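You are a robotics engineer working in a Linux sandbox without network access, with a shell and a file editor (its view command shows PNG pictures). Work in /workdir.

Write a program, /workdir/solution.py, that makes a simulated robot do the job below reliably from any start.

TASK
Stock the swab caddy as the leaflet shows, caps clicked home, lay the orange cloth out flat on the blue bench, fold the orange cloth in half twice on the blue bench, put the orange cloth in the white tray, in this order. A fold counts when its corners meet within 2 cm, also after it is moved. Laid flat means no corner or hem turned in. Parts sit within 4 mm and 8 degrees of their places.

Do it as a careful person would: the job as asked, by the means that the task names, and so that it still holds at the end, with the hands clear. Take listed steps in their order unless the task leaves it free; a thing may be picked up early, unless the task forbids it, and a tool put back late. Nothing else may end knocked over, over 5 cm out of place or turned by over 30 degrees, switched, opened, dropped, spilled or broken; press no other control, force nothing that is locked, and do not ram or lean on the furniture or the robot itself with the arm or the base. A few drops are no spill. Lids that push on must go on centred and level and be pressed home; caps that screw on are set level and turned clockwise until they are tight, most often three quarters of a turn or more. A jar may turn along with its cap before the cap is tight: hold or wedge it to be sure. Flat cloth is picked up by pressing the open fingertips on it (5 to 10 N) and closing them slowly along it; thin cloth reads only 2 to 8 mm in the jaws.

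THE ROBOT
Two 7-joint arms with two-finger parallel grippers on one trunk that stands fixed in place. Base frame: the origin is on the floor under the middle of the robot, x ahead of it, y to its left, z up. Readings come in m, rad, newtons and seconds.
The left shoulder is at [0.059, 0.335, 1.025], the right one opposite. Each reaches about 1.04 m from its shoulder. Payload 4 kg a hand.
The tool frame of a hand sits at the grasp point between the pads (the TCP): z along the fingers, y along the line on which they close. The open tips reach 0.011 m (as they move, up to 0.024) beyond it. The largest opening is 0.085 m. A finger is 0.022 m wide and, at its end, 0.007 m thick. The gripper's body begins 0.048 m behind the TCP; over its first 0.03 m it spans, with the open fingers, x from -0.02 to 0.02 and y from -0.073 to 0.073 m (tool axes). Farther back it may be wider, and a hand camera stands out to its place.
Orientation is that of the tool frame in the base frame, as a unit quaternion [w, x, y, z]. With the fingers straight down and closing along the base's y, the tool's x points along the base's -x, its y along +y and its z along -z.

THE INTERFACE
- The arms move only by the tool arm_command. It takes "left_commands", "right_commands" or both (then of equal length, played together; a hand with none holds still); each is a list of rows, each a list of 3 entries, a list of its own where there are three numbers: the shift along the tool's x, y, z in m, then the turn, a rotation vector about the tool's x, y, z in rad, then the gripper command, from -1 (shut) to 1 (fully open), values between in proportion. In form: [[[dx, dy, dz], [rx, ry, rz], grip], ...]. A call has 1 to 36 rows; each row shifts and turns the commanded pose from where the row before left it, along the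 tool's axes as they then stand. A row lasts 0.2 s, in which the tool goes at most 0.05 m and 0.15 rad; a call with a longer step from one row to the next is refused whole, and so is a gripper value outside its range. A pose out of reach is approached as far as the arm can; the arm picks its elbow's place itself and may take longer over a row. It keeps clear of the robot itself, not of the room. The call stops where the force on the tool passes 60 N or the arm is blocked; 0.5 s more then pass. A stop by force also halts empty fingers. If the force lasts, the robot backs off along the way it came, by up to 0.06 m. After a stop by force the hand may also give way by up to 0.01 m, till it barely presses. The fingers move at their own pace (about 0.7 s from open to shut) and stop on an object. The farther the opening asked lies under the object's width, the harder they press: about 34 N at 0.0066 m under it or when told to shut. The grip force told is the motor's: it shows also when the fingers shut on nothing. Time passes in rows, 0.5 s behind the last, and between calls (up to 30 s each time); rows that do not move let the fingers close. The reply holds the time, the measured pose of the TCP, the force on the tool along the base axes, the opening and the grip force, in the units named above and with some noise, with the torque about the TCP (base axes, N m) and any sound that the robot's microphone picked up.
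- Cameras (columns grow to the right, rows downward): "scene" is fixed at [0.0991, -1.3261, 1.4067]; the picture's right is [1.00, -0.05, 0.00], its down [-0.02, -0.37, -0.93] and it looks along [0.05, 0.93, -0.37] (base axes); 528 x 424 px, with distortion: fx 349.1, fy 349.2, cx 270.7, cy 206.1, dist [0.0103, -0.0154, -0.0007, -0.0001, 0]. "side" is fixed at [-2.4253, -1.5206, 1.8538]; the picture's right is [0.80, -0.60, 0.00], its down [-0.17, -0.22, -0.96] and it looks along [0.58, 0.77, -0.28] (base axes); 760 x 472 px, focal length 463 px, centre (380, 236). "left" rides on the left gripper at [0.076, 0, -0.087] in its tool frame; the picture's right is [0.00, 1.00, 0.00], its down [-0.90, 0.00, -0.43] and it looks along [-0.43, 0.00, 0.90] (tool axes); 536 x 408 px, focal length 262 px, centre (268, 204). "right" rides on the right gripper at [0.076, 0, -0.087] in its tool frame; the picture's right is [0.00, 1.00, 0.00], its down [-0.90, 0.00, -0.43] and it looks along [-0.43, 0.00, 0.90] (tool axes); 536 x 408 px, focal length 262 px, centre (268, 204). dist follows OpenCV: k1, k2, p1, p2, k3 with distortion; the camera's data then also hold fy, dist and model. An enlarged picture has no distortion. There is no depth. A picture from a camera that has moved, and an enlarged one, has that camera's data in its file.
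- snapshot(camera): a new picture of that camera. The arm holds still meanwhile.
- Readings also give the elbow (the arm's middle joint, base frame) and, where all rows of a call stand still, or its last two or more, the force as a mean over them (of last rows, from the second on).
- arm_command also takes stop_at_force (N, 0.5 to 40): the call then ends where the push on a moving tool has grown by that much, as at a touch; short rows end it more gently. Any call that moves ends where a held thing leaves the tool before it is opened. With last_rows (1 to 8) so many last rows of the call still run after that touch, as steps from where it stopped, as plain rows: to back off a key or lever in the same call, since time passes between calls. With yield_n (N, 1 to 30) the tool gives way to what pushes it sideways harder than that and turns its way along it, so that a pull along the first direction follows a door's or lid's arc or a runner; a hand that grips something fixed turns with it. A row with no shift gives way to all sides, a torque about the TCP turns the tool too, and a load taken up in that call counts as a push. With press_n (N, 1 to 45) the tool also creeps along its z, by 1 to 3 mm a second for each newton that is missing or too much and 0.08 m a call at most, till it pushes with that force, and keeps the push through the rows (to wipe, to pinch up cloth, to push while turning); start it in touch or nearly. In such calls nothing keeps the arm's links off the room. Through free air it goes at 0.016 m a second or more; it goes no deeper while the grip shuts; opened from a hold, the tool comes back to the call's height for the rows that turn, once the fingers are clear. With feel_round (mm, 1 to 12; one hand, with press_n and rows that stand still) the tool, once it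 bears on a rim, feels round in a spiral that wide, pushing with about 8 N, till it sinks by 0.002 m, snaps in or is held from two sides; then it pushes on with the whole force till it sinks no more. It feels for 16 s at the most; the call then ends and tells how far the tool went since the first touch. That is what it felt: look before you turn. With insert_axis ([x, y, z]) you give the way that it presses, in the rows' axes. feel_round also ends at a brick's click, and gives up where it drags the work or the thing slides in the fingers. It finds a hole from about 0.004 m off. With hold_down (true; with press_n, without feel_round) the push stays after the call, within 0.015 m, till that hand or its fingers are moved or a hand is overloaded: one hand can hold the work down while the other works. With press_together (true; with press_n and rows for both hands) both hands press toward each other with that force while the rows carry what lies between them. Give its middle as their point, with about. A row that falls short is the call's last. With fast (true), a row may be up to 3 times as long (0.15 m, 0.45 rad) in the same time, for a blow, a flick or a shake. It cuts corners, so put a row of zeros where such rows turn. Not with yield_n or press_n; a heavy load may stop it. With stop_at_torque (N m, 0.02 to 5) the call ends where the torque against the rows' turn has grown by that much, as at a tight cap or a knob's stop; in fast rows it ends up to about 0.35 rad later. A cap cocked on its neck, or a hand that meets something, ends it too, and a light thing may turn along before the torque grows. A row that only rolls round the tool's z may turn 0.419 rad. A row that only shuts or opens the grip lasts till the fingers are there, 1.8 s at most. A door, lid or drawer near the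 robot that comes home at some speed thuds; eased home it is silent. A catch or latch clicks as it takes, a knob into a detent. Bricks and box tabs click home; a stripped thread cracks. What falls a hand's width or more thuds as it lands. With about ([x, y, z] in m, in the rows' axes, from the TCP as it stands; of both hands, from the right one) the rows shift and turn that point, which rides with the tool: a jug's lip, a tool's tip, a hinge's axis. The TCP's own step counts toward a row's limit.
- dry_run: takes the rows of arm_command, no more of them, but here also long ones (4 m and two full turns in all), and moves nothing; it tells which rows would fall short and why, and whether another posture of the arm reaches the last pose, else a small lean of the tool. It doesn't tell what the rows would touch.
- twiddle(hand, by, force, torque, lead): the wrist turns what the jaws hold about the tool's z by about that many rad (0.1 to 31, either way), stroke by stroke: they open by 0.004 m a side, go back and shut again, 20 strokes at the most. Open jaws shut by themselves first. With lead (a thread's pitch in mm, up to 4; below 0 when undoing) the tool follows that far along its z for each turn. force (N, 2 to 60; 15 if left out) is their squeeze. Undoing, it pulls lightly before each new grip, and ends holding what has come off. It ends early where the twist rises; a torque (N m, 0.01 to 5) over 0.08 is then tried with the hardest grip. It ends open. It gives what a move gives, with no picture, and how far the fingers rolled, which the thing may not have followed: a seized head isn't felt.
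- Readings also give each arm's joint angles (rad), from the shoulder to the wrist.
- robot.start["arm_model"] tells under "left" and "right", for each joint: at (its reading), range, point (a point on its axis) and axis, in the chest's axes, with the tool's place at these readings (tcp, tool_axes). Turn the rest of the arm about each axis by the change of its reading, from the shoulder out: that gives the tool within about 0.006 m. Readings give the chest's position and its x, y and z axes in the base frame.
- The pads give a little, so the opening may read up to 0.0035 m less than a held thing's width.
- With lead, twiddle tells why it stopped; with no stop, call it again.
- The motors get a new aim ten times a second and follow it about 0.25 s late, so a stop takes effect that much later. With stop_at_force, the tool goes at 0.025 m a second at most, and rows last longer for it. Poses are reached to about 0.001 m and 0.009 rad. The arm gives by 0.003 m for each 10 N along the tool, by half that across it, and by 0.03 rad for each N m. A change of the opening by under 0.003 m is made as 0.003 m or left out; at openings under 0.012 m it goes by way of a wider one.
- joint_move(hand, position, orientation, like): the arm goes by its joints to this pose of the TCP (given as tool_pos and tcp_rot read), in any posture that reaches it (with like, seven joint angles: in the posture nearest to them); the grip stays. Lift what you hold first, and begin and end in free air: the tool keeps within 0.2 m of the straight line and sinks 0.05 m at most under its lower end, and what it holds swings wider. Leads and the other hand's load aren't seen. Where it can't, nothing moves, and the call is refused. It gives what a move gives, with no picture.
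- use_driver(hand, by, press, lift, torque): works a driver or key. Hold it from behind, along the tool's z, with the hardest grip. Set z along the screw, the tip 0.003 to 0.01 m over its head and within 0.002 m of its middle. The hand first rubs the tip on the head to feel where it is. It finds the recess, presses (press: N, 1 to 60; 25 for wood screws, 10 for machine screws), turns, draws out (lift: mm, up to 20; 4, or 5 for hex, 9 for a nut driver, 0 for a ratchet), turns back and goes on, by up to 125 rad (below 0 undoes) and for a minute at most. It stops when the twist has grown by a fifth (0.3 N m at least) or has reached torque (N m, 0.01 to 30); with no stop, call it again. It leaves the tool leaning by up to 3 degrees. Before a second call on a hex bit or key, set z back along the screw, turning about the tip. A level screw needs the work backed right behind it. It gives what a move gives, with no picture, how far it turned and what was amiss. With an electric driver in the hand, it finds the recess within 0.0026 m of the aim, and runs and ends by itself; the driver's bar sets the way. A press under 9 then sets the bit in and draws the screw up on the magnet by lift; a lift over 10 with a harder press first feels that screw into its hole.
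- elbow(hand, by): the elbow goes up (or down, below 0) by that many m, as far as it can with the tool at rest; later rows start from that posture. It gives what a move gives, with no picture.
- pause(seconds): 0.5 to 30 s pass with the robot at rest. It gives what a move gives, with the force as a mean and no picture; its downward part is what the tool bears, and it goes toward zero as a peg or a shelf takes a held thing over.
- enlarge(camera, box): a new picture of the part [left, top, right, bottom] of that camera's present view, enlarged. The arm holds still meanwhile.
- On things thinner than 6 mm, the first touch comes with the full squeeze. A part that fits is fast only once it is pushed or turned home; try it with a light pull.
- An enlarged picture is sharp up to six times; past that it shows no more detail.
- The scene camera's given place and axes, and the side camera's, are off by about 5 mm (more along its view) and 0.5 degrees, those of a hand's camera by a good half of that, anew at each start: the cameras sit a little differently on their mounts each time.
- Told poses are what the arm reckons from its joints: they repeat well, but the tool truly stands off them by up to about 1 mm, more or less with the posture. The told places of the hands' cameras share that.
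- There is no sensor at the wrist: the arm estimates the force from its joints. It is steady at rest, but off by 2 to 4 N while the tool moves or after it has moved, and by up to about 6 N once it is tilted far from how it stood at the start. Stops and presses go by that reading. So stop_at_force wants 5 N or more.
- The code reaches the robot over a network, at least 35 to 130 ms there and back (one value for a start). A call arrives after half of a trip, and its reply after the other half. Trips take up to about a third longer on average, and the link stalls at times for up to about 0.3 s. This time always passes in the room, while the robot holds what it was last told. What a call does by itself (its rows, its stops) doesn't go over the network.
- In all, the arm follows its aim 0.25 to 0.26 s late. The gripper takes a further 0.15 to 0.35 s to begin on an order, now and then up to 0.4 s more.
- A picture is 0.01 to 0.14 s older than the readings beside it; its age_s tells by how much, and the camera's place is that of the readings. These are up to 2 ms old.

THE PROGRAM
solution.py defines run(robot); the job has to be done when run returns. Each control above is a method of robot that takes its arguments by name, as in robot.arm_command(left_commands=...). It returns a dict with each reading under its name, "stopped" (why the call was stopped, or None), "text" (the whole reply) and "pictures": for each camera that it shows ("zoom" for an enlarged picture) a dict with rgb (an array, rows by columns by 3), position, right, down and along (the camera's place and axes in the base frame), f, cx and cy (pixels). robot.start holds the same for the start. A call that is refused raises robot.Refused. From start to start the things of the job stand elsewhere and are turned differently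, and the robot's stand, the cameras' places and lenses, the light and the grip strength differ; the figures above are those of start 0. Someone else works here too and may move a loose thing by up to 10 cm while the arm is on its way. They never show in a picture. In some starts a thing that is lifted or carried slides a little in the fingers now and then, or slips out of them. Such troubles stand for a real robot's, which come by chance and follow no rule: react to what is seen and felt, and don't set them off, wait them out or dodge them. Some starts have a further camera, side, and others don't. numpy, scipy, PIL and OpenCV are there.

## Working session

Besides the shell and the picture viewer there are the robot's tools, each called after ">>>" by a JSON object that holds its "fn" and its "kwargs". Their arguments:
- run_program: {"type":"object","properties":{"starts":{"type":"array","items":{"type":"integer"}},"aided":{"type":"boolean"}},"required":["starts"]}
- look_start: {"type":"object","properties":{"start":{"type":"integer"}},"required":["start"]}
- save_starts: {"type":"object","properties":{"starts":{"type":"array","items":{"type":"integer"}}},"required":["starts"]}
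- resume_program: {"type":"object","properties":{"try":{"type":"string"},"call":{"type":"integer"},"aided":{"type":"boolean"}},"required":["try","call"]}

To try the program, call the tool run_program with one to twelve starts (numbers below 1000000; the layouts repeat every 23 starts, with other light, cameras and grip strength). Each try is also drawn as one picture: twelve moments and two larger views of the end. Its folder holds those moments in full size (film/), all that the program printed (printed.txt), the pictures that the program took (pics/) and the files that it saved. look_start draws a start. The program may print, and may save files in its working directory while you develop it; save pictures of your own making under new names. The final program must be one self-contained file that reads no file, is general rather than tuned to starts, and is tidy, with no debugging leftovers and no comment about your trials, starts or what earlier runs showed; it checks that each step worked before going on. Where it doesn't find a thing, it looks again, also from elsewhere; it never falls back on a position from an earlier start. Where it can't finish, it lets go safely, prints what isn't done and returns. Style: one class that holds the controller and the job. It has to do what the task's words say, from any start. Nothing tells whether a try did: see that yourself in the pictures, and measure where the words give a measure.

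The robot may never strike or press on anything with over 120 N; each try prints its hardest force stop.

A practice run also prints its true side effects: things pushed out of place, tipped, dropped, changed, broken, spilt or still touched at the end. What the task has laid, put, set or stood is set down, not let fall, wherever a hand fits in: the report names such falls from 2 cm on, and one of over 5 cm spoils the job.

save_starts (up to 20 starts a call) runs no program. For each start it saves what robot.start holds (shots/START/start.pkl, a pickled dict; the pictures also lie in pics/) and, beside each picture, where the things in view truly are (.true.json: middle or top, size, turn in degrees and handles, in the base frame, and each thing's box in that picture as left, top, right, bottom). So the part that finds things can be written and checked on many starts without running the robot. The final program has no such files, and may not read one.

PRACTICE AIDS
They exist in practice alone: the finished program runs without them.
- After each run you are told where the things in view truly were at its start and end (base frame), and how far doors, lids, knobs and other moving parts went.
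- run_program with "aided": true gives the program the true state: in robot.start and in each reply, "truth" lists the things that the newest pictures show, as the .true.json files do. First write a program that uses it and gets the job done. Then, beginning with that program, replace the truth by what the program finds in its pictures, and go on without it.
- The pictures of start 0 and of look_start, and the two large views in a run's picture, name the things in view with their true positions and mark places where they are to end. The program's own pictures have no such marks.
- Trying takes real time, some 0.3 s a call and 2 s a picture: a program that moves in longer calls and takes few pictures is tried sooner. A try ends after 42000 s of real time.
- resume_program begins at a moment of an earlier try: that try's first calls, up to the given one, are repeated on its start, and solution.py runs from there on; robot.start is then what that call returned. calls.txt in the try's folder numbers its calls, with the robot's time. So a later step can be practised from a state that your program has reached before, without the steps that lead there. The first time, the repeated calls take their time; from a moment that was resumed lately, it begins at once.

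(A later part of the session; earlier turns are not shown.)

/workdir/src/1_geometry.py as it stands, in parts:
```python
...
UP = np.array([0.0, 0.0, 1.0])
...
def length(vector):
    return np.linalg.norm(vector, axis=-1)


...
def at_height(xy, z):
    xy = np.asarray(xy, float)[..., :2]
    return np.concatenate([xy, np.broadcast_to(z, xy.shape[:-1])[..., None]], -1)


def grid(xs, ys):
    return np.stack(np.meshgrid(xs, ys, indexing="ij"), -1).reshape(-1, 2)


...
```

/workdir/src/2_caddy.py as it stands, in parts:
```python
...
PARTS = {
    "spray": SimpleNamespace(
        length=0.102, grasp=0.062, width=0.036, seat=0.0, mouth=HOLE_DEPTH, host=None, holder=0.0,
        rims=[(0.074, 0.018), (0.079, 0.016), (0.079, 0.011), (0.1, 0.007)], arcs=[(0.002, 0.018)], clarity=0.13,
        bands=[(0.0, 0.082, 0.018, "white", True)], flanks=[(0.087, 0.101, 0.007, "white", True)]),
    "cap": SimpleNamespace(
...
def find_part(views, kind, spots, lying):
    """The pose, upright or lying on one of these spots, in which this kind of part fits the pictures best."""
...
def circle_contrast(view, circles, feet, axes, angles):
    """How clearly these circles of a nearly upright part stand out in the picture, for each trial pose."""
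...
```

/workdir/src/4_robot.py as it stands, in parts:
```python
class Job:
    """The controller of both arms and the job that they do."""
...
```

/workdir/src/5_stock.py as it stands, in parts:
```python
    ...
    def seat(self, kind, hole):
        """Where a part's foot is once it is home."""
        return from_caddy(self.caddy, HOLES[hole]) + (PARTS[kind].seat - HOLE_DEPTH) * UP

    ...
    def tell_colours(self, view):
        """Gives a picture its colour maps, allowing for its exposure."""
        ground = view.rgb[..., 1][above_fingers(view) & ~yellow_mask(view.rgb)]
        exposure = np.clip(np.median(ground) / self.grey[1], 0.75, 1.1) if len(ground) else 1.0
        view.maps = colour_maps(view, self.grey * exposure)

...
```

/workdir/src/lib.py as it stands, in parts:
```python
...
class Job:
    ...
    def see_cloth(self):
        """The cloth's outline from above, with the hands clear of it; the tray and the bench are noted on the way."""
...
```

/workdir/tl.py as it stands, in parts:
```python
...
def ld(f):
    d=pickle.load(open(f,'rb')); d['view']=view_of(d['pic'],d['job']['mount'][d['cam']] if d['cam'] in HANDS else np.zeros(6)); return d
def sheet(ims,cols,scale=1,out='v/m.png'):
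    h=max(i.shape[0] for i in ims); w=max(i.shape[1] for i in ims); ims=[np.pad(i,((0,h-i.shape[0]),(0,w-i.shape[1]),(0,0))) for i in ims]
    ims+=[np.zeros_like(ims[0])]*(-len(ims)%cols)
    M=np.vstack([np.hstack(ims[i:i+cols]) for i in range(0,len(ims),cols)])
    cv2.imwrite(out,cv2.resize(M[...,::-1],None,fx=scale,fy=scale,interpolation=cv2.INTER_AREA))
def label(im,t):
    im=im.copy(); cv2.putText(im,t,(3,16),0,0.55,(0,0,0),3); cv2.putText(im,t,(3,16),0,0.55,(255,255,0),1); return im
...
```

```bash
cd /workdir && for s in 7 9 12 18 22; do echo == $s; sed -n '/^> put_away/,$p' runs/068_start$s/log.txt | grep -E "TRUE|over_tray|< note_tray|= find_tray|take_hem|SHORT|STOP" | cut -c1-230 | grep -v "> over_tray" | awk 'NR<3 || /TRUE/ || /SHORT/ || /STOP/'; done; sed -n '/^> put_away/,$p' runs/068_start9/log.txt | cut -c1-200 | tail -60
```

```text
== 7
  > take_hem [[ 0.497   0.0504] [ 0.497  -0.1037]] {left:0.011 right:0.016}
  < take_hem 0.02222
    TRUE before_release [[679,-336,33],[679,-330,37],[678,-327,43],[678,-329,43]] open 0.22 top 47 
TRUE seen [[648,-307,5],[651,-302,7],[652,-298,7],[653,-301,14]] open 0.27 top 18 
== 9
  > take_hem [[ 0.493  0.051] [ 0.493 -0.099]] {left:0.011 right:0.016}
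  < take_hem 0.01081
    TRUE before_release [[663,-498,34],[662,-492,38],[661,-499,39],[662,-499,40]] open 0.21 top 43 
TRUE seen [[626,-488,20],[626,-485,21],[626,-489,24],[628,-490,25]] open 0.26 top 25 
== 12
  > take_hem [[ 0.493   0.0524] [ 0.493  -0.1011]] {left:0.011 right:0.016}
  < take_hem 0.01612
    TRUE before_release [[669,-489,33],[664,-484,39],[668,-492,38],[669,-492,39]] open 0.21 top 45 
TRUE seen [[635,-499,5],[628,-497,7],[634,-501,8],[638,-503,10]] open 0.27 top 20 
== 18
  > take_hem [[ 0.495   0.049 ] [ 0.495  -0.0996]] {left:0.011 right:0.016}
  < take_hem 0.008066
    TRUE before_release [[580,-402,31],[580,-400,34],[580,-396,38],[580,-399,37]] open 0.21 top 38 
TRUE seen [[548,-380,12],[548,-380,15],[550,-375,15],[553,-381,16]] open 0.27 top 21 
== 22
  > take_hem [[ 0.491   0.0495] [ 0.491  -0.0994]] {left:0.011 right:0.016}
  < take_hem 0.01637
    TRUE before_release [[677,-391,32],[676,-388,35],[673,-385,38],[676,-390,38]] open 0.2 top 43 
TRUE seen [[645,-398,15],[643,-392,21],[641,-388,25],[643,-392,30]] open 0.25 top 30 
    < sight_tip [ 0.4932 -0.0986]
    > grip_edge {left:0.04 right:-0.08295}
      #304 t567.7 l [0.4627, 0.0401, 0.8171] F[-0.7, -0.6, -1.6] op 0.0503  
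      #305 t568.8 r [0.4631, -0.0838, 0.8176] F[0.7, 1.7, -0.8] op 0.0500  
      #306 t569.7 l [0.4626, 0.0392, 0.7544] F[-0.8, 0.2, -0.6] op 0.0503 r [0.4628, -0.083, 0.7538] F[1.0, 0.1, 1.0] op 0.0500  
      #307 t570.9 l [0.5017, 0.0414, 0.754] F[-0.6, 1.0, -0.9] op 0.0503 r [0.5015, -0.083, 0.7533] F[-1.2, 0.7, 1.1] op 0.0500  
      #308 t573.0 l [0.4882, 0.0403, 0.7581] F[1.0, 0.0, 5.2] op 0.0044 r [0.4884, -0.0825, 0.7598] F[2.4, -0.7, 7.4] op 0.0041  
    < grip_edge None
  < take_hem 0.01081
  #309 t574.8 l [0.5229, 0.036, 0.8534] F[-0.3, -0.2, -2.4] op 0.0041 r [0.5224, -0.0855, 0.852] F[-0.3, 1.2, -0.6] op 0.0041  
  #310 t575.8 l [0.5226, 0.0365, 0.8529] F[-0.6, -1.0, -0.7] op 0.0041  
  #311 t577.6 l [0.5729, 0.0363, 0.9576] F[-0.4, -0.3, -1.5] op 0.0041 r [0.5737, -0.0863, 0.9571] F[-0.2, 1.2, -1.0] op 0.0041  
  > over_tray 0.123 0.05 0.2 45
  < over_tray {left:([ 0.7687 -0.3757  0.9575], [ 48.      51.6943 -47.5452]) right:([ 0.751  -0.4985  0.9571], [-98.      44.5621  -6.2628])}
  #312 t578.8 r [0.5733, -0.0858, 0.9564] F[-0.4, -0.4, -1.7] op 0.0041  
  #313 t583.5 l [0.7697, -0.3756, 0.9578] F[-1.6, -2.7, -1.3] op 0.0041 r [0.7511, -0.4988, 0.9586] F[-0.4, 1.8, -0.8] op 0.0041  
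  #315 pic 0315_put_away
  > over_tray 0.123 0.05 0.2 45
  < over_tray {left:([ 0.7687 -0.3757  0.9575], [ 48.      51.6943 -47.5452]) right:([ 0.751  -0.4985  0.9571], [-98.      44.5621  -6.2628])}
  > over_tray 0.123 0.05 0.145 45
  < over_tray {left:([ 0.7687 -0.3757  0.9025], [ 48.      51.6943 -47.5452]) right:([ 0.751  -0.4985  0.9021], [-98.      44.5621  -6.2628])}
  > over_tray 0.123 0.005 0.1 45
  < over_tray {left:([ 0.7241 -0.3694  0.8575], [ 48.      41.8019 -37.6386]) right:([ 0.7064 -0.4922  0.8571], [-98.      44.5621  -6.2628])}
  > over_tray 0.123 -0.03 0.055 40
  < over_tray {left:([ 0.6906 -0.3656  0.8146], [ 48.      37.1572 -33.4565]) right:([ 0.6733 -0.4875  0.8136], [-98.      39.6107  -5.5669])}
  > over_tray 0.123 -0.045 0.02 35
  < over_tray {left:([ 0.6771 -0.3648  0.7815], [ 48.      33.8367 -30.7734]) right:([ 0.6601 -0.4857  0.7798], [-98.      34.6594  -4.8711])}
  #316 t585.6 l [0.7686, -0.3757, 0.958] F[-1.1, -2.0, -0.3] op 0.0041 r [0.7509, -0.4986, 0.9572] F[-0.1, 0.6, -1.2] op 0.0041  
  #317 t587.1 l [0.7679, -0.3751, 0.9014] F[-0.6, -1.5, -0.1] op 0.0041 r [0.7511, -0.4981, 0.9021] F[0.3, 1.4, 0.2] op 0.0041  
  #318 t588.7 l [0.7244, -0.3701, 0.8577] F[-0.1, -1.4, 0.1] op 0.0041 r [0.7065, -0.4926, 0.8574] F[1.1, 1.7, -0.7] op 0.0041  
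  #319 t590.1 l [0.6908, -0.3658, 0.8142] F[0.2, -0.4, -1.4] op 0.0041 r [0.6734, -0.4878, 0.813] F[1.2, 1.0, 0.1] op 0.0041  
  #320 t591.4 l [0.677, -0.3643, 0.7823] F[0.8, -2.1, 0.3] op 0.0041 r [0.6601, -0.4855, 0.7806] F[0.8, 0.8, 0.2] op 0.0041  
  > let_go_hem left right
      #321 pic 0321_before_release
    TRUE before_release [[663,-498,34],[662,-492,38],[661,-499,39],[662,-499,40]] open 0.21 top 43 
    #322 t593.8 l [0.6835, -0.3698, 0.7908] F[0.0, 0.4, -1.6] op 0.0381 r [0.6697, -0.4869, 0.7872] F[1.1, -1.1, -1.4] op 0.0381  
    #323 t597.7 l [0.6613, -0.3494, 0.9508] F[-1.3, -1.2, 0.0] op 0.0381 r [0.6406, -0.4823, 0.9468] F[0.8, -0.2, -0.4] op 0.0381  
  < let_go_hem None
< put_away None
> see_cloth
  > get_ready left True
    #324 t602.3 l [0.48, 0.3006, 1.02] F[-1.1, -0.7, 0.9] op 0.0381  
  < get_ready None
  > get_ready right True
    #325 t605.2 r [0.4802, -0.2995, 1.0195] F[0.9, -0.6, -0.3] op 0.0381  
  < get_ready None
  #326 t607.5 r [0.5907, -0.031, 1.1098] F[-0.7, -0.1, -0.5] op 0.0847  
  #328 pic 0328_see_cloth
  #329 t611.0 r [0.5892, -0.3504, 1.1093] F[1.2, 0.8, -1.4] op 0.0847  
  #331 pic 0331_see_cloth
< see_cloth <(294, 2)>
TRUE seen [[626,-488,20],[626,-485,21],[626,-489,24],[628,-490,25]] open 0.26 top 25 
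PAIRS 3/3 2/2 3/6 4/5 1/4 5/7
NOTE area 0.250 sides [152. 145. 153. 151.] gaps [5. 6. 2. 4.] front 0.510 lane -0.025
> get_ready left True
  #332 t613.2 l [0.4803, 0.2999, 1.0198] F[-0.6, 0.3, 0.5] op 0.0381  
< get_ready None
> get_ready right True
  #333 t616.5 r [0.48, -0.2999, 1.0193] F[0.2, -0.2, -0.8] op 0.0847  
< get_ready None
```

```bash
cd /workdir && python3 - <<'E'
from tl import *
ims=[]
for s in (7,9,12,18,22):
    f=sorted(glob.glob(f'runs/068_start{s}/*before_release.pkl'))[-1]; ims.append(label(ld(f)['view'].rgb,str(s)))
    f=sorted(glob.glob(f'runs/068_start{s}/*see_cloth.pkl'))[-1]; ims.append(label(ld(f)['view'].rgb,str(s)))
sheet(ims,4,0.75)
E
```

```text
(no output)
```

View /workdir/v/m.png

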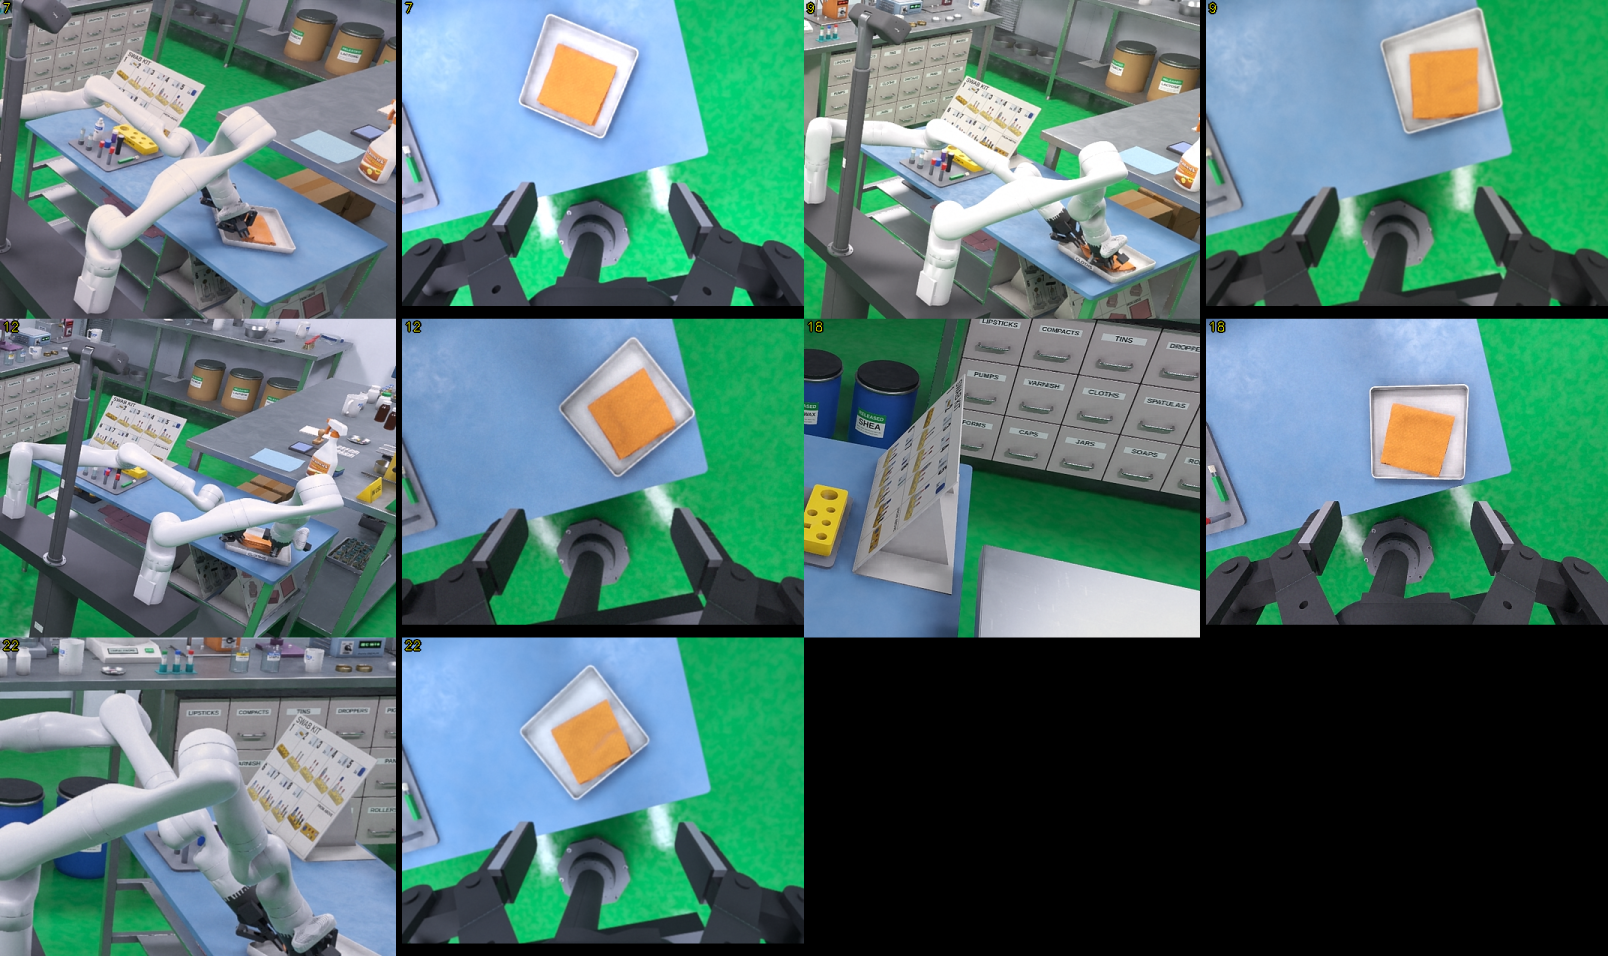

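```bash
cd /workdir && for s in 0 3 4; do echo == $s; grep -nE "^ *(>|<) (stock_part|move_aside|draw_clear|make_room|take |insert|is_home|inspect)|NOTE|TRUE|Error|Unfinished|STOP" runs/068_start$s/log.txt | grep -v stop_at_force | cut -c1-190 | tail -n 62; done
```

```text
== 0
44:  > stock_part left tube left tube
75:      TRUE lying die brush (0.689, 0.19, 0.754) -90 90
76:      NOTE found brush [0.6886 0.1893 0.7542] 0 0.8681
80:    > take left {kind=tube foot=[0.6007 0.3746 0.7477] axis=[0. 0. 1.] lying=False score=0.6919} [ 0.0911 20.      0.0318]
100:    < take True
101:    > insert left {kind=tube foot=[0.6004 0.3754 0.7477] axis=[0. 0. 1.] lying=False score=0.6919} left tube [ 0.0911 20.      0.0318]
106:        NOTE dropped tube
108:    < insert False
113:    > is_home left tube left tube
117:    < is_home False
118:  < stock_part False
119:  > stock_part left tube left tube
150:      TRUE lying die brush (0.688, 0.19, 0.754) -90 90
151:      NOTE found brush [0.6889 0.1891 0.7542] 0 0.8744
155:    > take left {kind=tube foot=[0.6002 0.3249 0.7477] axis=[0. 0. 1.] lying=False score=0.6893} [ 0.0507 20.      0.0177]
175:    < take True
176:    > insert left {kind=tube foot=[0.6004 0.3253 0.7477] axis=[0. 0. 1.] lying=False score=0.6893} left tube [ 0.0507 20.      0.0177]
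192:    < insert True
197:    > is_home left tube left tube
202:    < is_home True
203:  < stock_part True
204:  > stock_part left tube right tube
233:      TRUE lying die brush (0.688, 0.19, 0.754) -90 90
234:      NOTE found brush [0.6891 0.1888 0.7542] 0 0.9068
259:      TRUE lying die brush (0.688, 0.19, 0.754) -90 90
260:      NOTE found brush [0.6885 0.1896 0.7542] 0 0.9892
285:      TRUE lying die brush (0.688, 0.19, 0.754) -90 90
311:    raise Unfinished(f"the {kind} was not found")
312:<run_path>.Unfinished: the tube was not found
== 3
448:  > stock_part left swab left tube
475:      TRUE lying die brush (0.689, 0.187, 0.754) -89 90
476:      TRUE lying test swab (0.634, 0.252, 0.757) -52 90
477:      NOTE found brush [0.6899 0.1867 0.7541] 0 0.9073
478:      NOTE found swab [0.6356 0.2525 0.7566] -141 0.9166
479:      > inspect left {kind=swab foot=[0.6652 0.2763 0.7566] axis=[-0.7786 -0.6276  0.    ] lying=True score=0.9166}
485:      < inspect True
489:    > make_room left {kind=swab foot=[0.6649 0.2764 0.7566] axis=[-0.774  -0.6332  0.    ] lying=True score=0.9166}
490:      > draw_clear left {kind=swab foot=[0.6649 0.2764 0.7566] axis=[-0.774  -0.6332  0.    ] lying=True score=0.9166}
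496:      < draw_clear None
497:    < make_room None
498:  < stock_part False
499:  > stock_part left swab left tube
526:      TRUE lying die brush (0.689, 0.187, 0.754) -89 90
527:      TRUE lying test swab (0.634, 0.253, 0.757) -52 90
528:      NOTE found brush [0.6898 0.1862 0.7541] 0 0.8946
529:      NOTE found swab [0.6366 0.2529 0.7566] -142 0.9159
530:      > inspect left {kind=swab foot=[0.6664 0.2764 0.7566] axis=[-0.7848 -0.6198  0.    ] lying=True score=0.9159}
536:      < inspect True
540:    > make_room left {kind=swab foot=[0.5708 0.2853 0.7566] axis=[ 0.6437 -0.7653  0.    ] lying=True score=0.9159}
541:      > draw_clear left {kind=swab foot=[0.5708 0.2853 0.7566] axis=[ 0.6437 -0.7653  0.    ] lying=True score=0.9159}
547:      < draw_clear None
548:    < make_room None
549:  < stock_part False
550:  > stock_part left swab left tube
577:      TRUE lying die brush (0.689, 0.187, 0.754) -89 90
578:      TRUE lying test swab (0.635, 0.253, 0.757) -52 90
579:      NOTE found brush [0.6899 0.1864 0.7541] 0 0.9013
580:      NOTE found swab [0.6367 0.2533 0.7566] -140 0.9223
581:      > inspect left {kind=swab foot=[0.666  0.2775 0.7566] axis=[-0.7703 -0.6377  0.    ] lying=True score=0.9223}
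587:      < inspect True
591:    > make_room left {kind=swab foot=[0.5668 0.2823 0.7566] axis=[ 0.6758 -0.737   0.    ] lying=True score=0.9223}
592:      > draw_clear left {kind=swab foot=[0.5668 0.2823 0.7566] axis=[ 0.6758 -0.737   0.    ] lying=True score=0.9223}
598:      < draw_clear None
599:    < make_room None
600:  < stock_part False
601:  > stock_part left swab left tube
628:      TRUE lying die brush (0.689, 0.187, 0.754) -89 90
629:      TRUE lying test swab (0.635, 0.253, 0.757) -52 90
630:      NOTE found brush [0.6902 0.1863 0.7541] 0 0.9262
631:      NOTE found swab [0.6368 0.2534 0.7566] -141 0.9135
632:      > inspect left {kind=swab foot=[0.6663 0.2773 0.7566] axis=[-0.7774 -0.629   0.    ] lying=True score=0.9135}
638:      < inspect True
642:    > make_room left {kind=swab foot=[0.5685 0.2835 0.7566] axis=[ 0.6746 -0.7382  0.    ] lying=True score=0.9135}
643:      > draw_clear left {kind=swab foot=[0.5685 0.2835 0.7566] axis=[ 0.6746 -0.7382  0.    ] lying=True score=0.9135}
649:      < draw_clear None
650:    < make_room None
651:  < stock_part False
652:  > stock_part left swab left tube
679:      TRUE lying die brush (0.689, 0.187, 0.754) -89 90
680:      TRUE lying test swab (0.635, 0.252, 0.757) -52 90
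681:      NOTE found brush [0.6899 0.186  0.7541] 0 0.9146
682:      NOTE found swab [0.6368 0.2529 0.7566] -141 0.9203
683:      > inspect left {kind=swab foot=[0.6662 0.277  0.7566] axis=[-0.7737 -0.6336  0.    ] lying=True score=0.9203}
689:      < inspect True
693:    > make_room left {kind=swab foot=[0.5674 0.2827 0.7566] axis=[ 0.6683 -0.7439  0.    ] lying=True score=0.9203}
694:      > draw_clear left {kind=swab foot=[0.5674 0.2827 0.7566] axis=[ 0.6683 -0.7439  0.    ] lying=True score=0.9203}
700:      < draw_clear None
701:    < make_room None
702:  < stock_part False
714:    raise Unfinished(f"the {kind} is not home in the caddy")
715:<run_path>.Unfinished: the swab is not home in the caddy
== 4
460:  > stock_part left swab left tube
465:    > take left {kind=swab foot=[0.5993 0.256  0.7478] axis=[0. 0. 1.] lying=False score=0.9671} [-0.1116 20.     -0.039 ]
485:    < take True
486:    > insert left {kind=swab foot=[0.5995 0.2552 0.7478] axis=[0. 0. 1.] lying=False score=0.9671} left tube [-0.1116 20.     -0.039 ]
510:    < insert True
515:    > is_home left swab left tube
520:    < is_home True
521:  < stock_part True
522:  > stock_part left swab right tube
527:    > take left {kind=swab foot=[0.6046 0.2012 0.7478] axis=[0. 0. 1.] lying=False score=0.9488} [ 0.3602 19.9996  0.1257]
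547:    < take True
548:    > insert left {kind=swab foot=[0.6062 0.2002 0.7478] axis=[0. 0. 1.] lying=False score=0.9488} right tube [ 0.3602 19.9996  0.1257]
573:    < insert True
578:    > is_home left swab right tube
583:    < is_home True
584:  < stock_part True
585:  > stock_part left spray spray
590:    > take left {kind=spray foot=[0.6846 0.3726 0.7478] axis=[0. 0. 1.] lying=False score=0.7941} [ 0.5799 19.999   0.2024]
596:    < take False
601:  < stock_part False
602:  > stock_part left spray spray
625:      TRUE lying die brush (0.689, 0.188, 0.754) -90 90
626:      NOTE found brush [0.6893 0.1879 0.7543] 0 0.9122
630:    > take left {kind=spray foot=[0.6848 0.3729 0.7478] axis=[0. 0. 1.] lying=False score=0.8432} [-0.2625 19.9998 -0.0916]
636:    < take False
641:  < stock_part False
642:  > stock_part left spray spray
665:      TRUE lying die brush (0.689, 0.188, 0.754) -90 90
666:      NOTE found brush [0.6894 0.1879 0.7543] 0 0.8816
670:    > take left {kind=spray foot=[0.685  0.3727 0.7478] axis=[0. 0. 1.] lying=False score=0.7977} [-0.2347 19.9998 -0.0819]
676:    < take False
681:  < stock_part False
682:  > stock_part left spray spray
705:      TRUE lying die brush (0.689, 0.188, 0.754) -90 90
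706:      NOTE found brush [0.6895 0.1878 0.7543] 0 0.8783
710:    > take left {kind=spray foot=[0.6854 0.3728 0.7478] axis=[0. 0. 1.] lying=False score=0.7785} [-0.2814 19.9998 -0.0982]
716:    < take False
721:  < stock_part False
722:  > stock_part left spray spray
745:      TRUE lying die brush (0.689, 0.188, 0.754) -90 90
746:      NOTE found brush [0.6893 0.1874 0.7543] 0 0.9067
750:    > take left {kind=spray foot=[0.6848 0.3724 0.7478] axis=[0. 0. 1.] lying=False score=0.7789} [-0.2695 19.9998 -0.0941]
756:    < take False
761:  < stock_part False
762:  > stock_part left spray spray
785:      TRUE lying die brush (0.689, 0.188, 0.754) -90 90
786:      NOTE found brush [0.6893 0.1876 0.7543] 0 0.8942
790:    > take left {kind=spray foot=[0.6855 0.3728 0.7478] axis=[0. 0. 1.] lying=False score=0.7471} [-0.2604 19.9998 -0.0909]
804:    < take True
805:    > insert left {kind=spray foot=[0.6847 0.3729 0.7478] axis=[0. 0. 1.] lying=False score=0.7471} spray [-0.2604 19.9998 -0.0909]
821:    < insert True
826:    > is_home left spray spray
831:    < is_home False
832:  < stock_part False
833:  > stock_part left spray spray
856:      TRUE lying die brush (0.689, 0.188, 0.754) -90 90
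857:      NOTE found brush [0.6897 0.1874 0.7543] 0 0.8992
876:      TRUE lying die brush (0.689, 0.188, 0.754) -90 90
877:      NOTE found brush [0.6899 0.1884 0.7543] 1 0.9861
896:      TRUE lying die brush (0.689, 0.188, 0.754) -90 90
922:    raise Unfinished(f"the {kind} was not found")
923:<run_path>.Unfinished: the spray was not found
```

```bash
cd /workdir && python3 - <<'E'
# did the tray or board ever move on its own?
from tl import *
for d in sorted(glob.glob('runs/0[3-6]*')):
    seen={}
    for f in sorted(glob.glob(d+'/*.pkl')):
        try: D=pickle.load(open(f,'rb'))
        except Exception: continue
        for t in D.get('truth') or []:
            if t['name'] in('cloth tray','caddy board','swab caddy'):
                c=np.array(t['centre'][:2]); 
                if t['name'] in seen and length(c-seen[t['name']])>0.012: print(d,f[-22:],t['name'],seen[t['name']]*1000,c*1000)
                seen[t['name']]=c
E
```

```text
runs/040_start0 t0/0097_see_beside.pkl caddy board [710. 290.] [735. 291.]
runs/065_start22 t22/0699_see_cloth.pkl cloth tray [ 714. -301.] [591. -79.]
runs/065_start22 t22/0730_see_cloth.pkl cloth tray [590. -80.] [580.  17.]
runs/065_start7 rt7/0631_see_cloth.pkl cloth tray [ 764. -300.] [592. -45.]
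runs/065_start7 rt7/0647_see_cloth.pkl cloth tray [592. -45.] [613. -56.]
runs/065_start7 rt7/0662_see_cloth.pkl cloth tray [613. -56.] [569.  25.]
runs/066_start22 t22/0216_see_cloth.pkl caddy board [710. 290.] [718. 302.]
runs/066_start7 rt7/0216_see_cloth.pkl caddy board [710. 290.] [720. 304.]
```

```bash
cd /workdir && sed -n 585,600p runs/068_start4/log.txt | cut -c1-220; sed -n 786,832p runs/068_start4/log.txt | cut -c1-220; python3 - <<'E'
from tl import *
import re
ims=[]
for s in (4,1,2,6):
    L=open(f'runs/068_start{s}/log.txt').read()
    a=re.findall(r'> sight left \{kind=spray.*\n.*pic (\S+)',L); b=re.findall(r'> is_home left spray.*\n(?:.*\n){1,3}?.*pic (\S+)',L)
    for g in (a[:1]+a[-3:-2]+a[-1:]+b[:1]): ims.append(label(ld(f'runs/068_start{s}/{g}.pkl')['view'].rgb,f'{s} {g}'))
sheet(ims,4,0.75)
E
```

```text
  > stock_part left spray spray
    > locate left spray
    < locate {kind=spray foot=[0.6846 0.3726 0.7478] axis=[0. 0. 1.] lying=False score=0.7941}
    > plan_transfer left {kind=spray foot=[0.6846 0.3726 0.7478] axis=[0. 0. 1.] lying=False score=0.7941} [0.8101 0.3569 0.7538] <(28, 4)>
    < plan_transfer ([ 0.5799 19.999   0.2024], [ 0.5799 19.999   0.2024])
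    > take left {kind=spray foot=[0.6846 0.3726 0.7478] axis=[0. 0. 1.] lying=False score=0.7941} [ 0.5799 19.999   0.2024]
      #253 t351.1 l [0.6818, 0.373, 0.9007] F[1.0, 1.9, 0.4] op 0.0485  
      > sight left {kind=spray foot=[0.6846 0.3726 0.7478] axis=[0. 0. 1.] lying=False score=0.7941}
        #255 pic 0255_sight
        = find_rim (spray) None
      < sight False
    < take False
    > let_go left spray
      #256 t353.0 l [0.6817, 0.373, 0.9006] F[1.1, 2.1, 0.6] op 0.0485  
      #257 t354.0 l [0.6816, 0.373, 0.9196] F[1.3, 0.7, 1.1] op 0.0485  
    < let_go None
      NOTE found brush [0.6893 0.1876 0.7543] 0 0.8942
    < locate {kind=spray foot=[0.6855 0.3728 0.7478] axis=[0. 0. 1.] lying=False score=0.7471}
    > plan_transfer left {kind=spray foot=[0.6855 0.3728 0.7478] axis=[0. 0. 1.] lying=False score=0.7471} [0.8097 0.3569 0.7538] <(28, 4)>
    < plan_transfer ([-0.2604 19.9998 -0.0909], [-0.2604 19.9998 -0.0909])
    > take left {kind=spray foot=[0.6855 0.3728 0.7478] axis=[0. 0. 1.] lying=False score=0.7471} [-0.2604 19.9998 -0.0909]
      #323 t425.6 l [0.6809, 0.3721, 0.8995] F[0.4, 1.9, 1.4] op 0.0485  
      > sight left {kind=spray foot=[0.6855 0.3728 0.7478] axis=[0. 0. 1.] lying=False score=0.7471}
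        #325 pic 0325_sight
        = find_rim (spray) [0.6844 0.3727 0.7478]
      < sight True
      #326 t427.5 l [0.6811, 0.3733, 0.8994] F[0.0, 1.5, 2.1] op 0.0485  
      #327 t431.4 l [0.6795, 0.3742, 0.8203] F[1.8, -0.7, 2.8] op 0.0485 stop_at_force=6  
      > sight left {kind=spray foot=[0.6844 0.3727 0.7478] axis=[0. 0. 1.] lying=False score=0.7471}
        #329 pic 0329_sight
        = find_rim (spray) [0.6847 0.3729 0.7478]
      < sight True
      #330 t433.3 l [0.6807, 0.3727, 0.8206] F[1.0, -0.1, 3.2] op 0.0485  
      #331 t434.7 l [0.6806, 0.3729, 0.8206] F[0.9, 0.1, 3.4] op 0.0360  
    < take True
    > insert left {kind=spray foot=[0.6847 0.3729 0.7478] axis=[0. 0. 1.] lying=False score=0.7471} spray [-0.2604 19.9998 -0.0909]
      > carry left {kind=spray foot=[0.6847 0.3729 0.7478] axis=[0. 0. 1.] lying=False score=0.7471} [0.7917 0.357  0.7938] [-0.2604 19.9998 -0.0909]
        #332 t437.4 l [0.7879, 0.3563, 0.8656] F[0.4, 0.9, 0.4] op 0.0360  
      < carry True
      > aim left {kind=spray foot=[0.6847 0.3729 0.7478] axis=[0. 0. 1.] lying=False score=0.7471} spray [-0.2604 19.9998 -0.0909]
        #334 pic 0334_aim
        > track_caddy <view> left
          = fit_caddy () ([ 0.8092  0.2888  0.7818 -0.3417], [ 0.0001  0.0011  0.0063  0.0011 -0.0002 -0.002 ], 0.6855)
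        < track_caddy True
        #336 pic 0336_aim
        = find_rim (spray) [0.7926 0.3564 0.7927]
        = find_held (spray) ([0.7921 0.3564 0.7927], [ 0.0044 -0.      1.    ])
      < aim ([0.8052 0.3567 0.8267], [-0.2708 20.06   -0.0345])
      #337 t440.4 l [0.8052, 0.3566, 0.8666] F[1.3, 1.3, 0.3] op 0.0360  
      #338 t441.2 l [0.8059, 0.3567, 0.8667] F[1.4, 1.4, 1.0] op 0.0360  
      #339 t443.9 l [0.806, 0.3565, 0.8264] F[1.3, -0.7, 3.6] op 0.0360 stop_at_force=6 STOP stopped in row 11 (left hand): the force on the tool changed by as muc 
    < insert True
    > let_go left spray
      #340 t445.3 l [0.8049, 0.3565, 0.8267] F[1.8, -0.1, 3.0] op 0.0428  
      #341 t447.2 l [0.8048, 0.3556, 0.92] F[1.3, 0.1, 2.8] op 0.0428  
    < let_go None
    > is_home left spray spray
      #342 t448.4 l [0.7276, 0.3567, 0.9331] F[1.0, 0.4, 1.1] op 0.0428  
      #344 pic 0344_is_home
      = find_part (spray, False) {kind=spray foot=[0.8086 0.3568 0.7538] axis=[0. 0. 1.] lying=False score=0.8843}
      = find_rim (spray) None
    < is_home False
  < stock_part False
```

View /workdir/v/m.png

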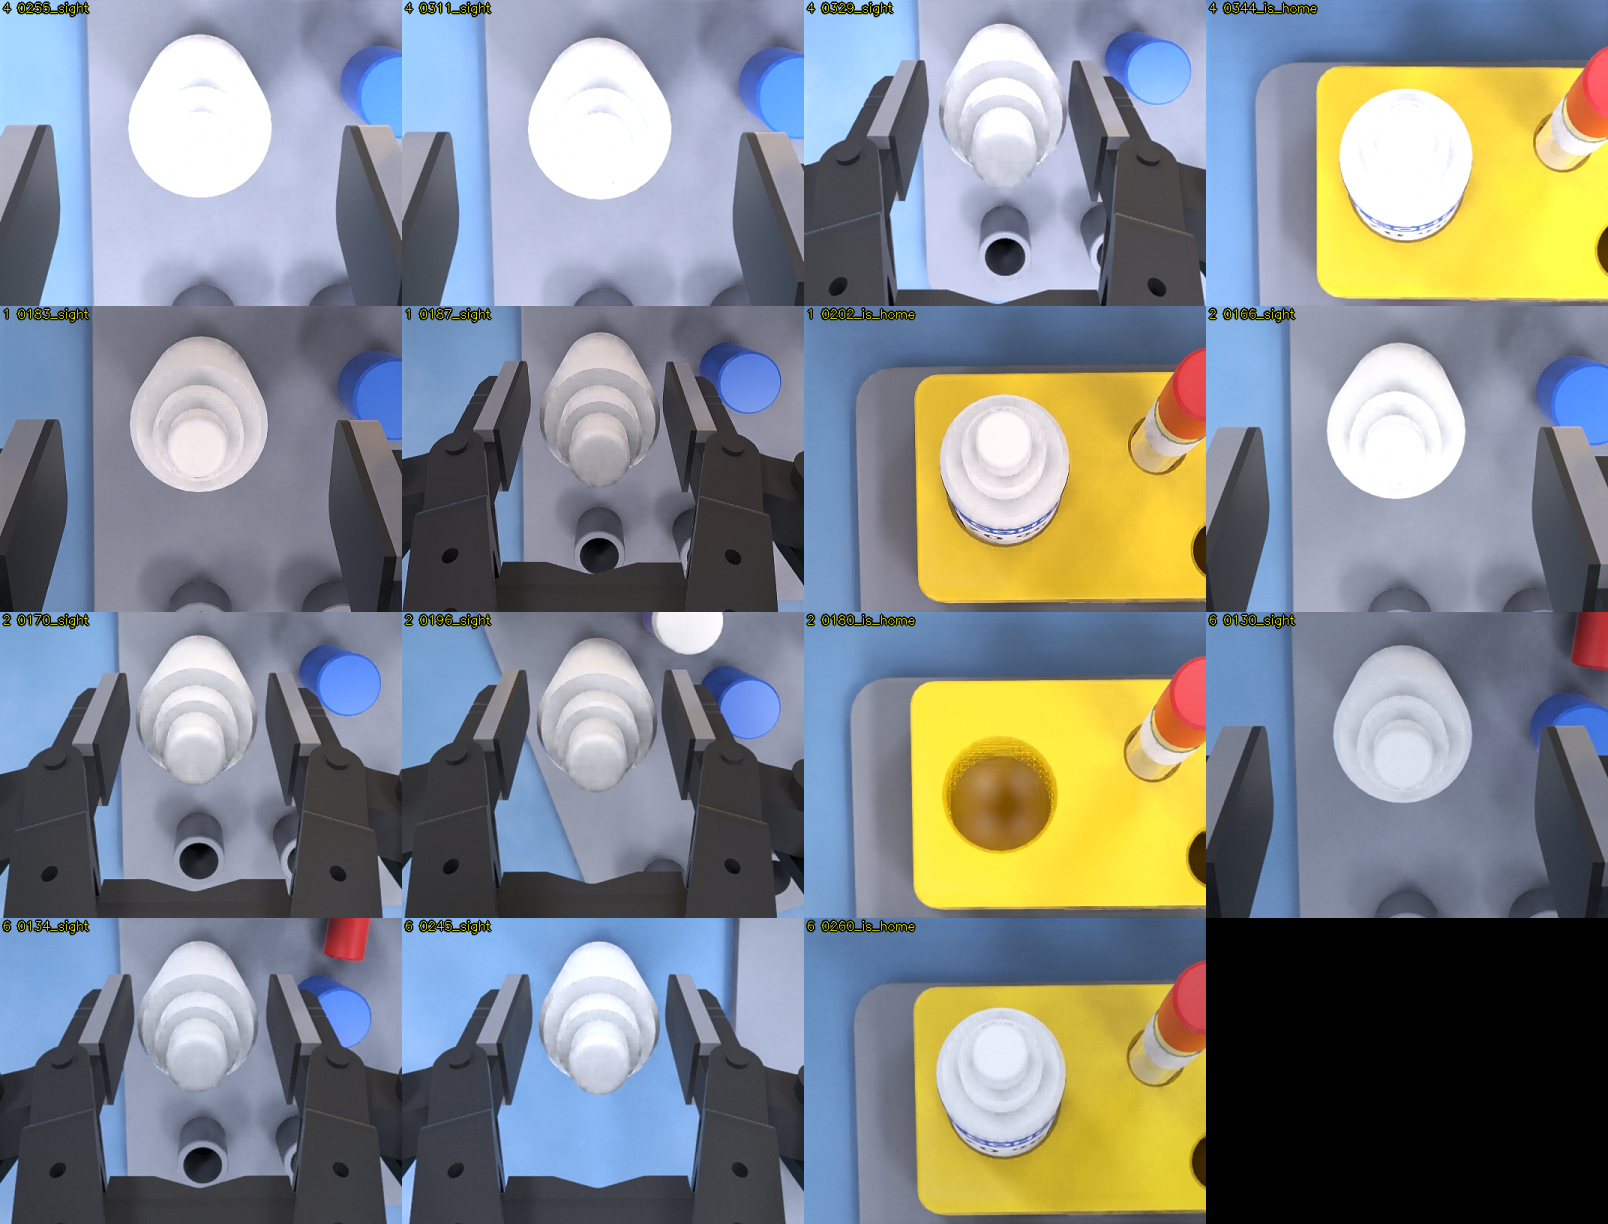

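```bash
cd /workdir && cat > t3.py <<'E'
from tl import *
import re,lib,collections
NAMES={'spray':'alcohol spray','cap':'spray cap','tube':'swab tube','swab':'test swab','vial':'test strip vial','torch':'inspection torch','brush':'die brush'}
def cases():
    out=[]
    for d in sorted(glob.glob('runs/0*')):
        try: L=open(d+'/log.txt').read()
        except Exception: continue
        for m in re.finditer(r'> sight left \{kind=(\w+) foot=\[(.*?)\] axis=\[0\. 0\. 1\.\] lying=False.*\n.*pic (\S+)',L):
            out.append((d,m[3],'sight',m[1],np.fromstring(m[2],sep=' ')))
        for m in re.finditer(r'> is_home left (\w+) (.*)\n(?:.*\n){0,3}?.*pic (\S+_is_home)',L):
            out.append((d,m[3],'home',m[1],m[2]))
    return out
if __name__=='__main__':
    C=cases(); print(len(C)); print(collections.Counter((c[0][5:8]) for c in C))
E
python3 t3.py
```

```text
896
Counter({'065': 240, '023': 204, '068': 156, '024': 128, '066': 128, '022': 40})
```

```bash
cd /workdir && cat > t4.py <<'E'
from t3 import *
class R: start={}
def margin(view,kind,foot,span):
    feet=foot+at_height(grid(*[np.arange(-span,span+1e-6,0.0007)]*2),0.0)
    s=circle_contrast(view,PARTS[kind].rims,feet,UP[None],np.arange(0,360,10)); return s.max()-np.median(s),feet[s.argmax()]
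res=[]
for d,g,what,kind,x in cases():
    if d[5:8] in('022','024'): continue
    try: D=ld(f'{d}/{g}.pkl')
    except Exception: continue
    job=Job(R); vars(job).update(D['job']); v=D['view']
    foot=x if what=='sight' else job.seat(kind,x.strip())
    tr=[np.array(t['centre']) for t in D['truth'] or [] if t['name']==NAMES[kind] and t.get('tilt',0)<15]
    err=min([length(c-foot-PARTS[kind].length/2*UP) for c in tr],default=1)
    base=v.rgb.copy(); row=[]
    for gain in (0.7,1.0,1.25):
        v.rgb=np.uint8(np.clip(base*gain,0,255)); job.grey=D['job']['grey']*gain
        m,f=margin(v,kind,foot,0.008 if what=='sight' else 0.005) if PARTS[kind].rims else (1,foot)
        job.tell_colours(v); span=0.008 if what=='sight' else 0.002
        fp=find_part([v],kind,foot+at_height(grid(*[np.arange(-span,span+1e-6,0.004)]*2),0.0),False)
        e=lambda f:1000*min([length((c-f)[:2]) for c in tr],default=1)
        row+=[m,e(f),fp.score,e(fp.foot)]
    res.append((d,g,what,kind,err,*row))
pickle.dump(res,open('v/res4.pkl','wb'))
E
time python3 t4.py && python3 - <<'E'
import pickle,numpy as np
np.set_printoptions(precision=2,suppress=True,linewidth=200)
res=pickle.load(open('/workdir/v/res4.pkl','rb'))
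for what in('sight','home'):
  for kind in('spray','cap','tube','swab','vial','torch','brush'):
    R=[r for r in res if r[2]==what and r[3]==kind]
    if not R: continue
    T=np.array([r[5:] for r in R if r[4]<0.007]); F=np.array([r[5:] for r in R if r[4]>=0.007])
    print(what,kind,len(T),'rim min',T[:,0::4].min(0),'rim err max',T[:,1::4].max(0),'col min',T[:,2::4].min(0),'col err',T[:,3::4].max(0), *(['| false',len(F),F[:,0::4].max(0),F[:,2::4].max(0)] if len(F) else []))
E
```

```text
sight spray 53 rim min [0.09 0.09 0.07] rim err max [1.7  1.72 8.85] col min [0.65 0.65 0.43] col err [2.88 2.88 2.88]
sight cap 60 rim min [0.47 0.46 0.46] rim err max [2.26 2.26 2.26] col min [0.78 0.78 0.34] col err [3.48 3.48 3.72] | false 27 [0.47 0.46 0.45] [0.96 0.96 0.95]
sight tube 179 rim min [0.3  0.3  0.24] rim err max [2.02 2.02 8.21] col min [0.44 0.44 0.27] col err [ 8.01  8.01 19.59] | false 9 [0.24 0.24 0.23] [0.83 0.83 0.8 ]
sight swab 153 rim min [0.43 0.43 0.42] rim err max [4.24 4.24 4.24] col min [0.96 0.96 0.96] col err [3. 3. 3.]
sight vial 57 rim min [0.43 0.43 0.37] rim err max [2.02 2.02 2.02] col min [0.54 0.52 0.53] col err [2.69 2.69 2.69]
sight torch 57 rim min [0.5 0.5 0.5] rim err max [1.84 1.84 1.84] col min [0.22 0.22 0.22] col err [12.21 12.21 12.21]
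home spray 12 rim min [0.11 0.1  0.1 ] rim err max [1.74 1.74 1.74] col min [0.81 0.81 0.81] col err [2.06 1.88 1.88] | false 2 [0.2 0.2 0.2] [0. 0. 0.]
home cap 10 rim min [0.48 0.47 0.47] rim err max [1.4 1.4 1.4] col min [0.87 0.87 0.54] col err [3.09 3.09 3.09] | false 2 [0.18 0.19 0.14] [0.5  0.5  0.38]
home tube 36 rim min [0.31 0.31 0.29] rim err max [1.48 1.48 1.48] col min [0.79 0.79 0.79] col err [4.35 4.35 4.35] | false 4 [0.17 0.17 0.16] [0.8  0.8  0.87]
home swab 28 rim min [0.47 0.46 0.46] rim err max [1.62 1.62 1.62] col min [0.83 0.83 0.83] col err [2.61 2.61 2.61] | false 7 [0.23 0.24 0.24] [0. 0. 0.]
home vial 10 rim min [0.48 0.47 0.33] rim err max [1.19 1.19 1.44] col min [0.6 0.6 0.6] col err [2.09 2.09 2.09] | false 1 [0.16 0.15 0.14] [0. 0. 0.]
home torch 10 rim min [0.44 0.44 0.44] rim err max [1.63 1.63 1.63] col min [0.57 0.57 0.57] col err [1.93 1.93 1.93]
home brush 10 rim min [1. 1. 1.] rim err max [1.28 1.28 1.28] col min [0.63 0.63 0.64] col err [2.06 2.06 2.06] | false 1 [1. 1. 1.] [0. 0. 0.]
real	0m53.327s
user	0m50.626s
sys	0m2.819s
```

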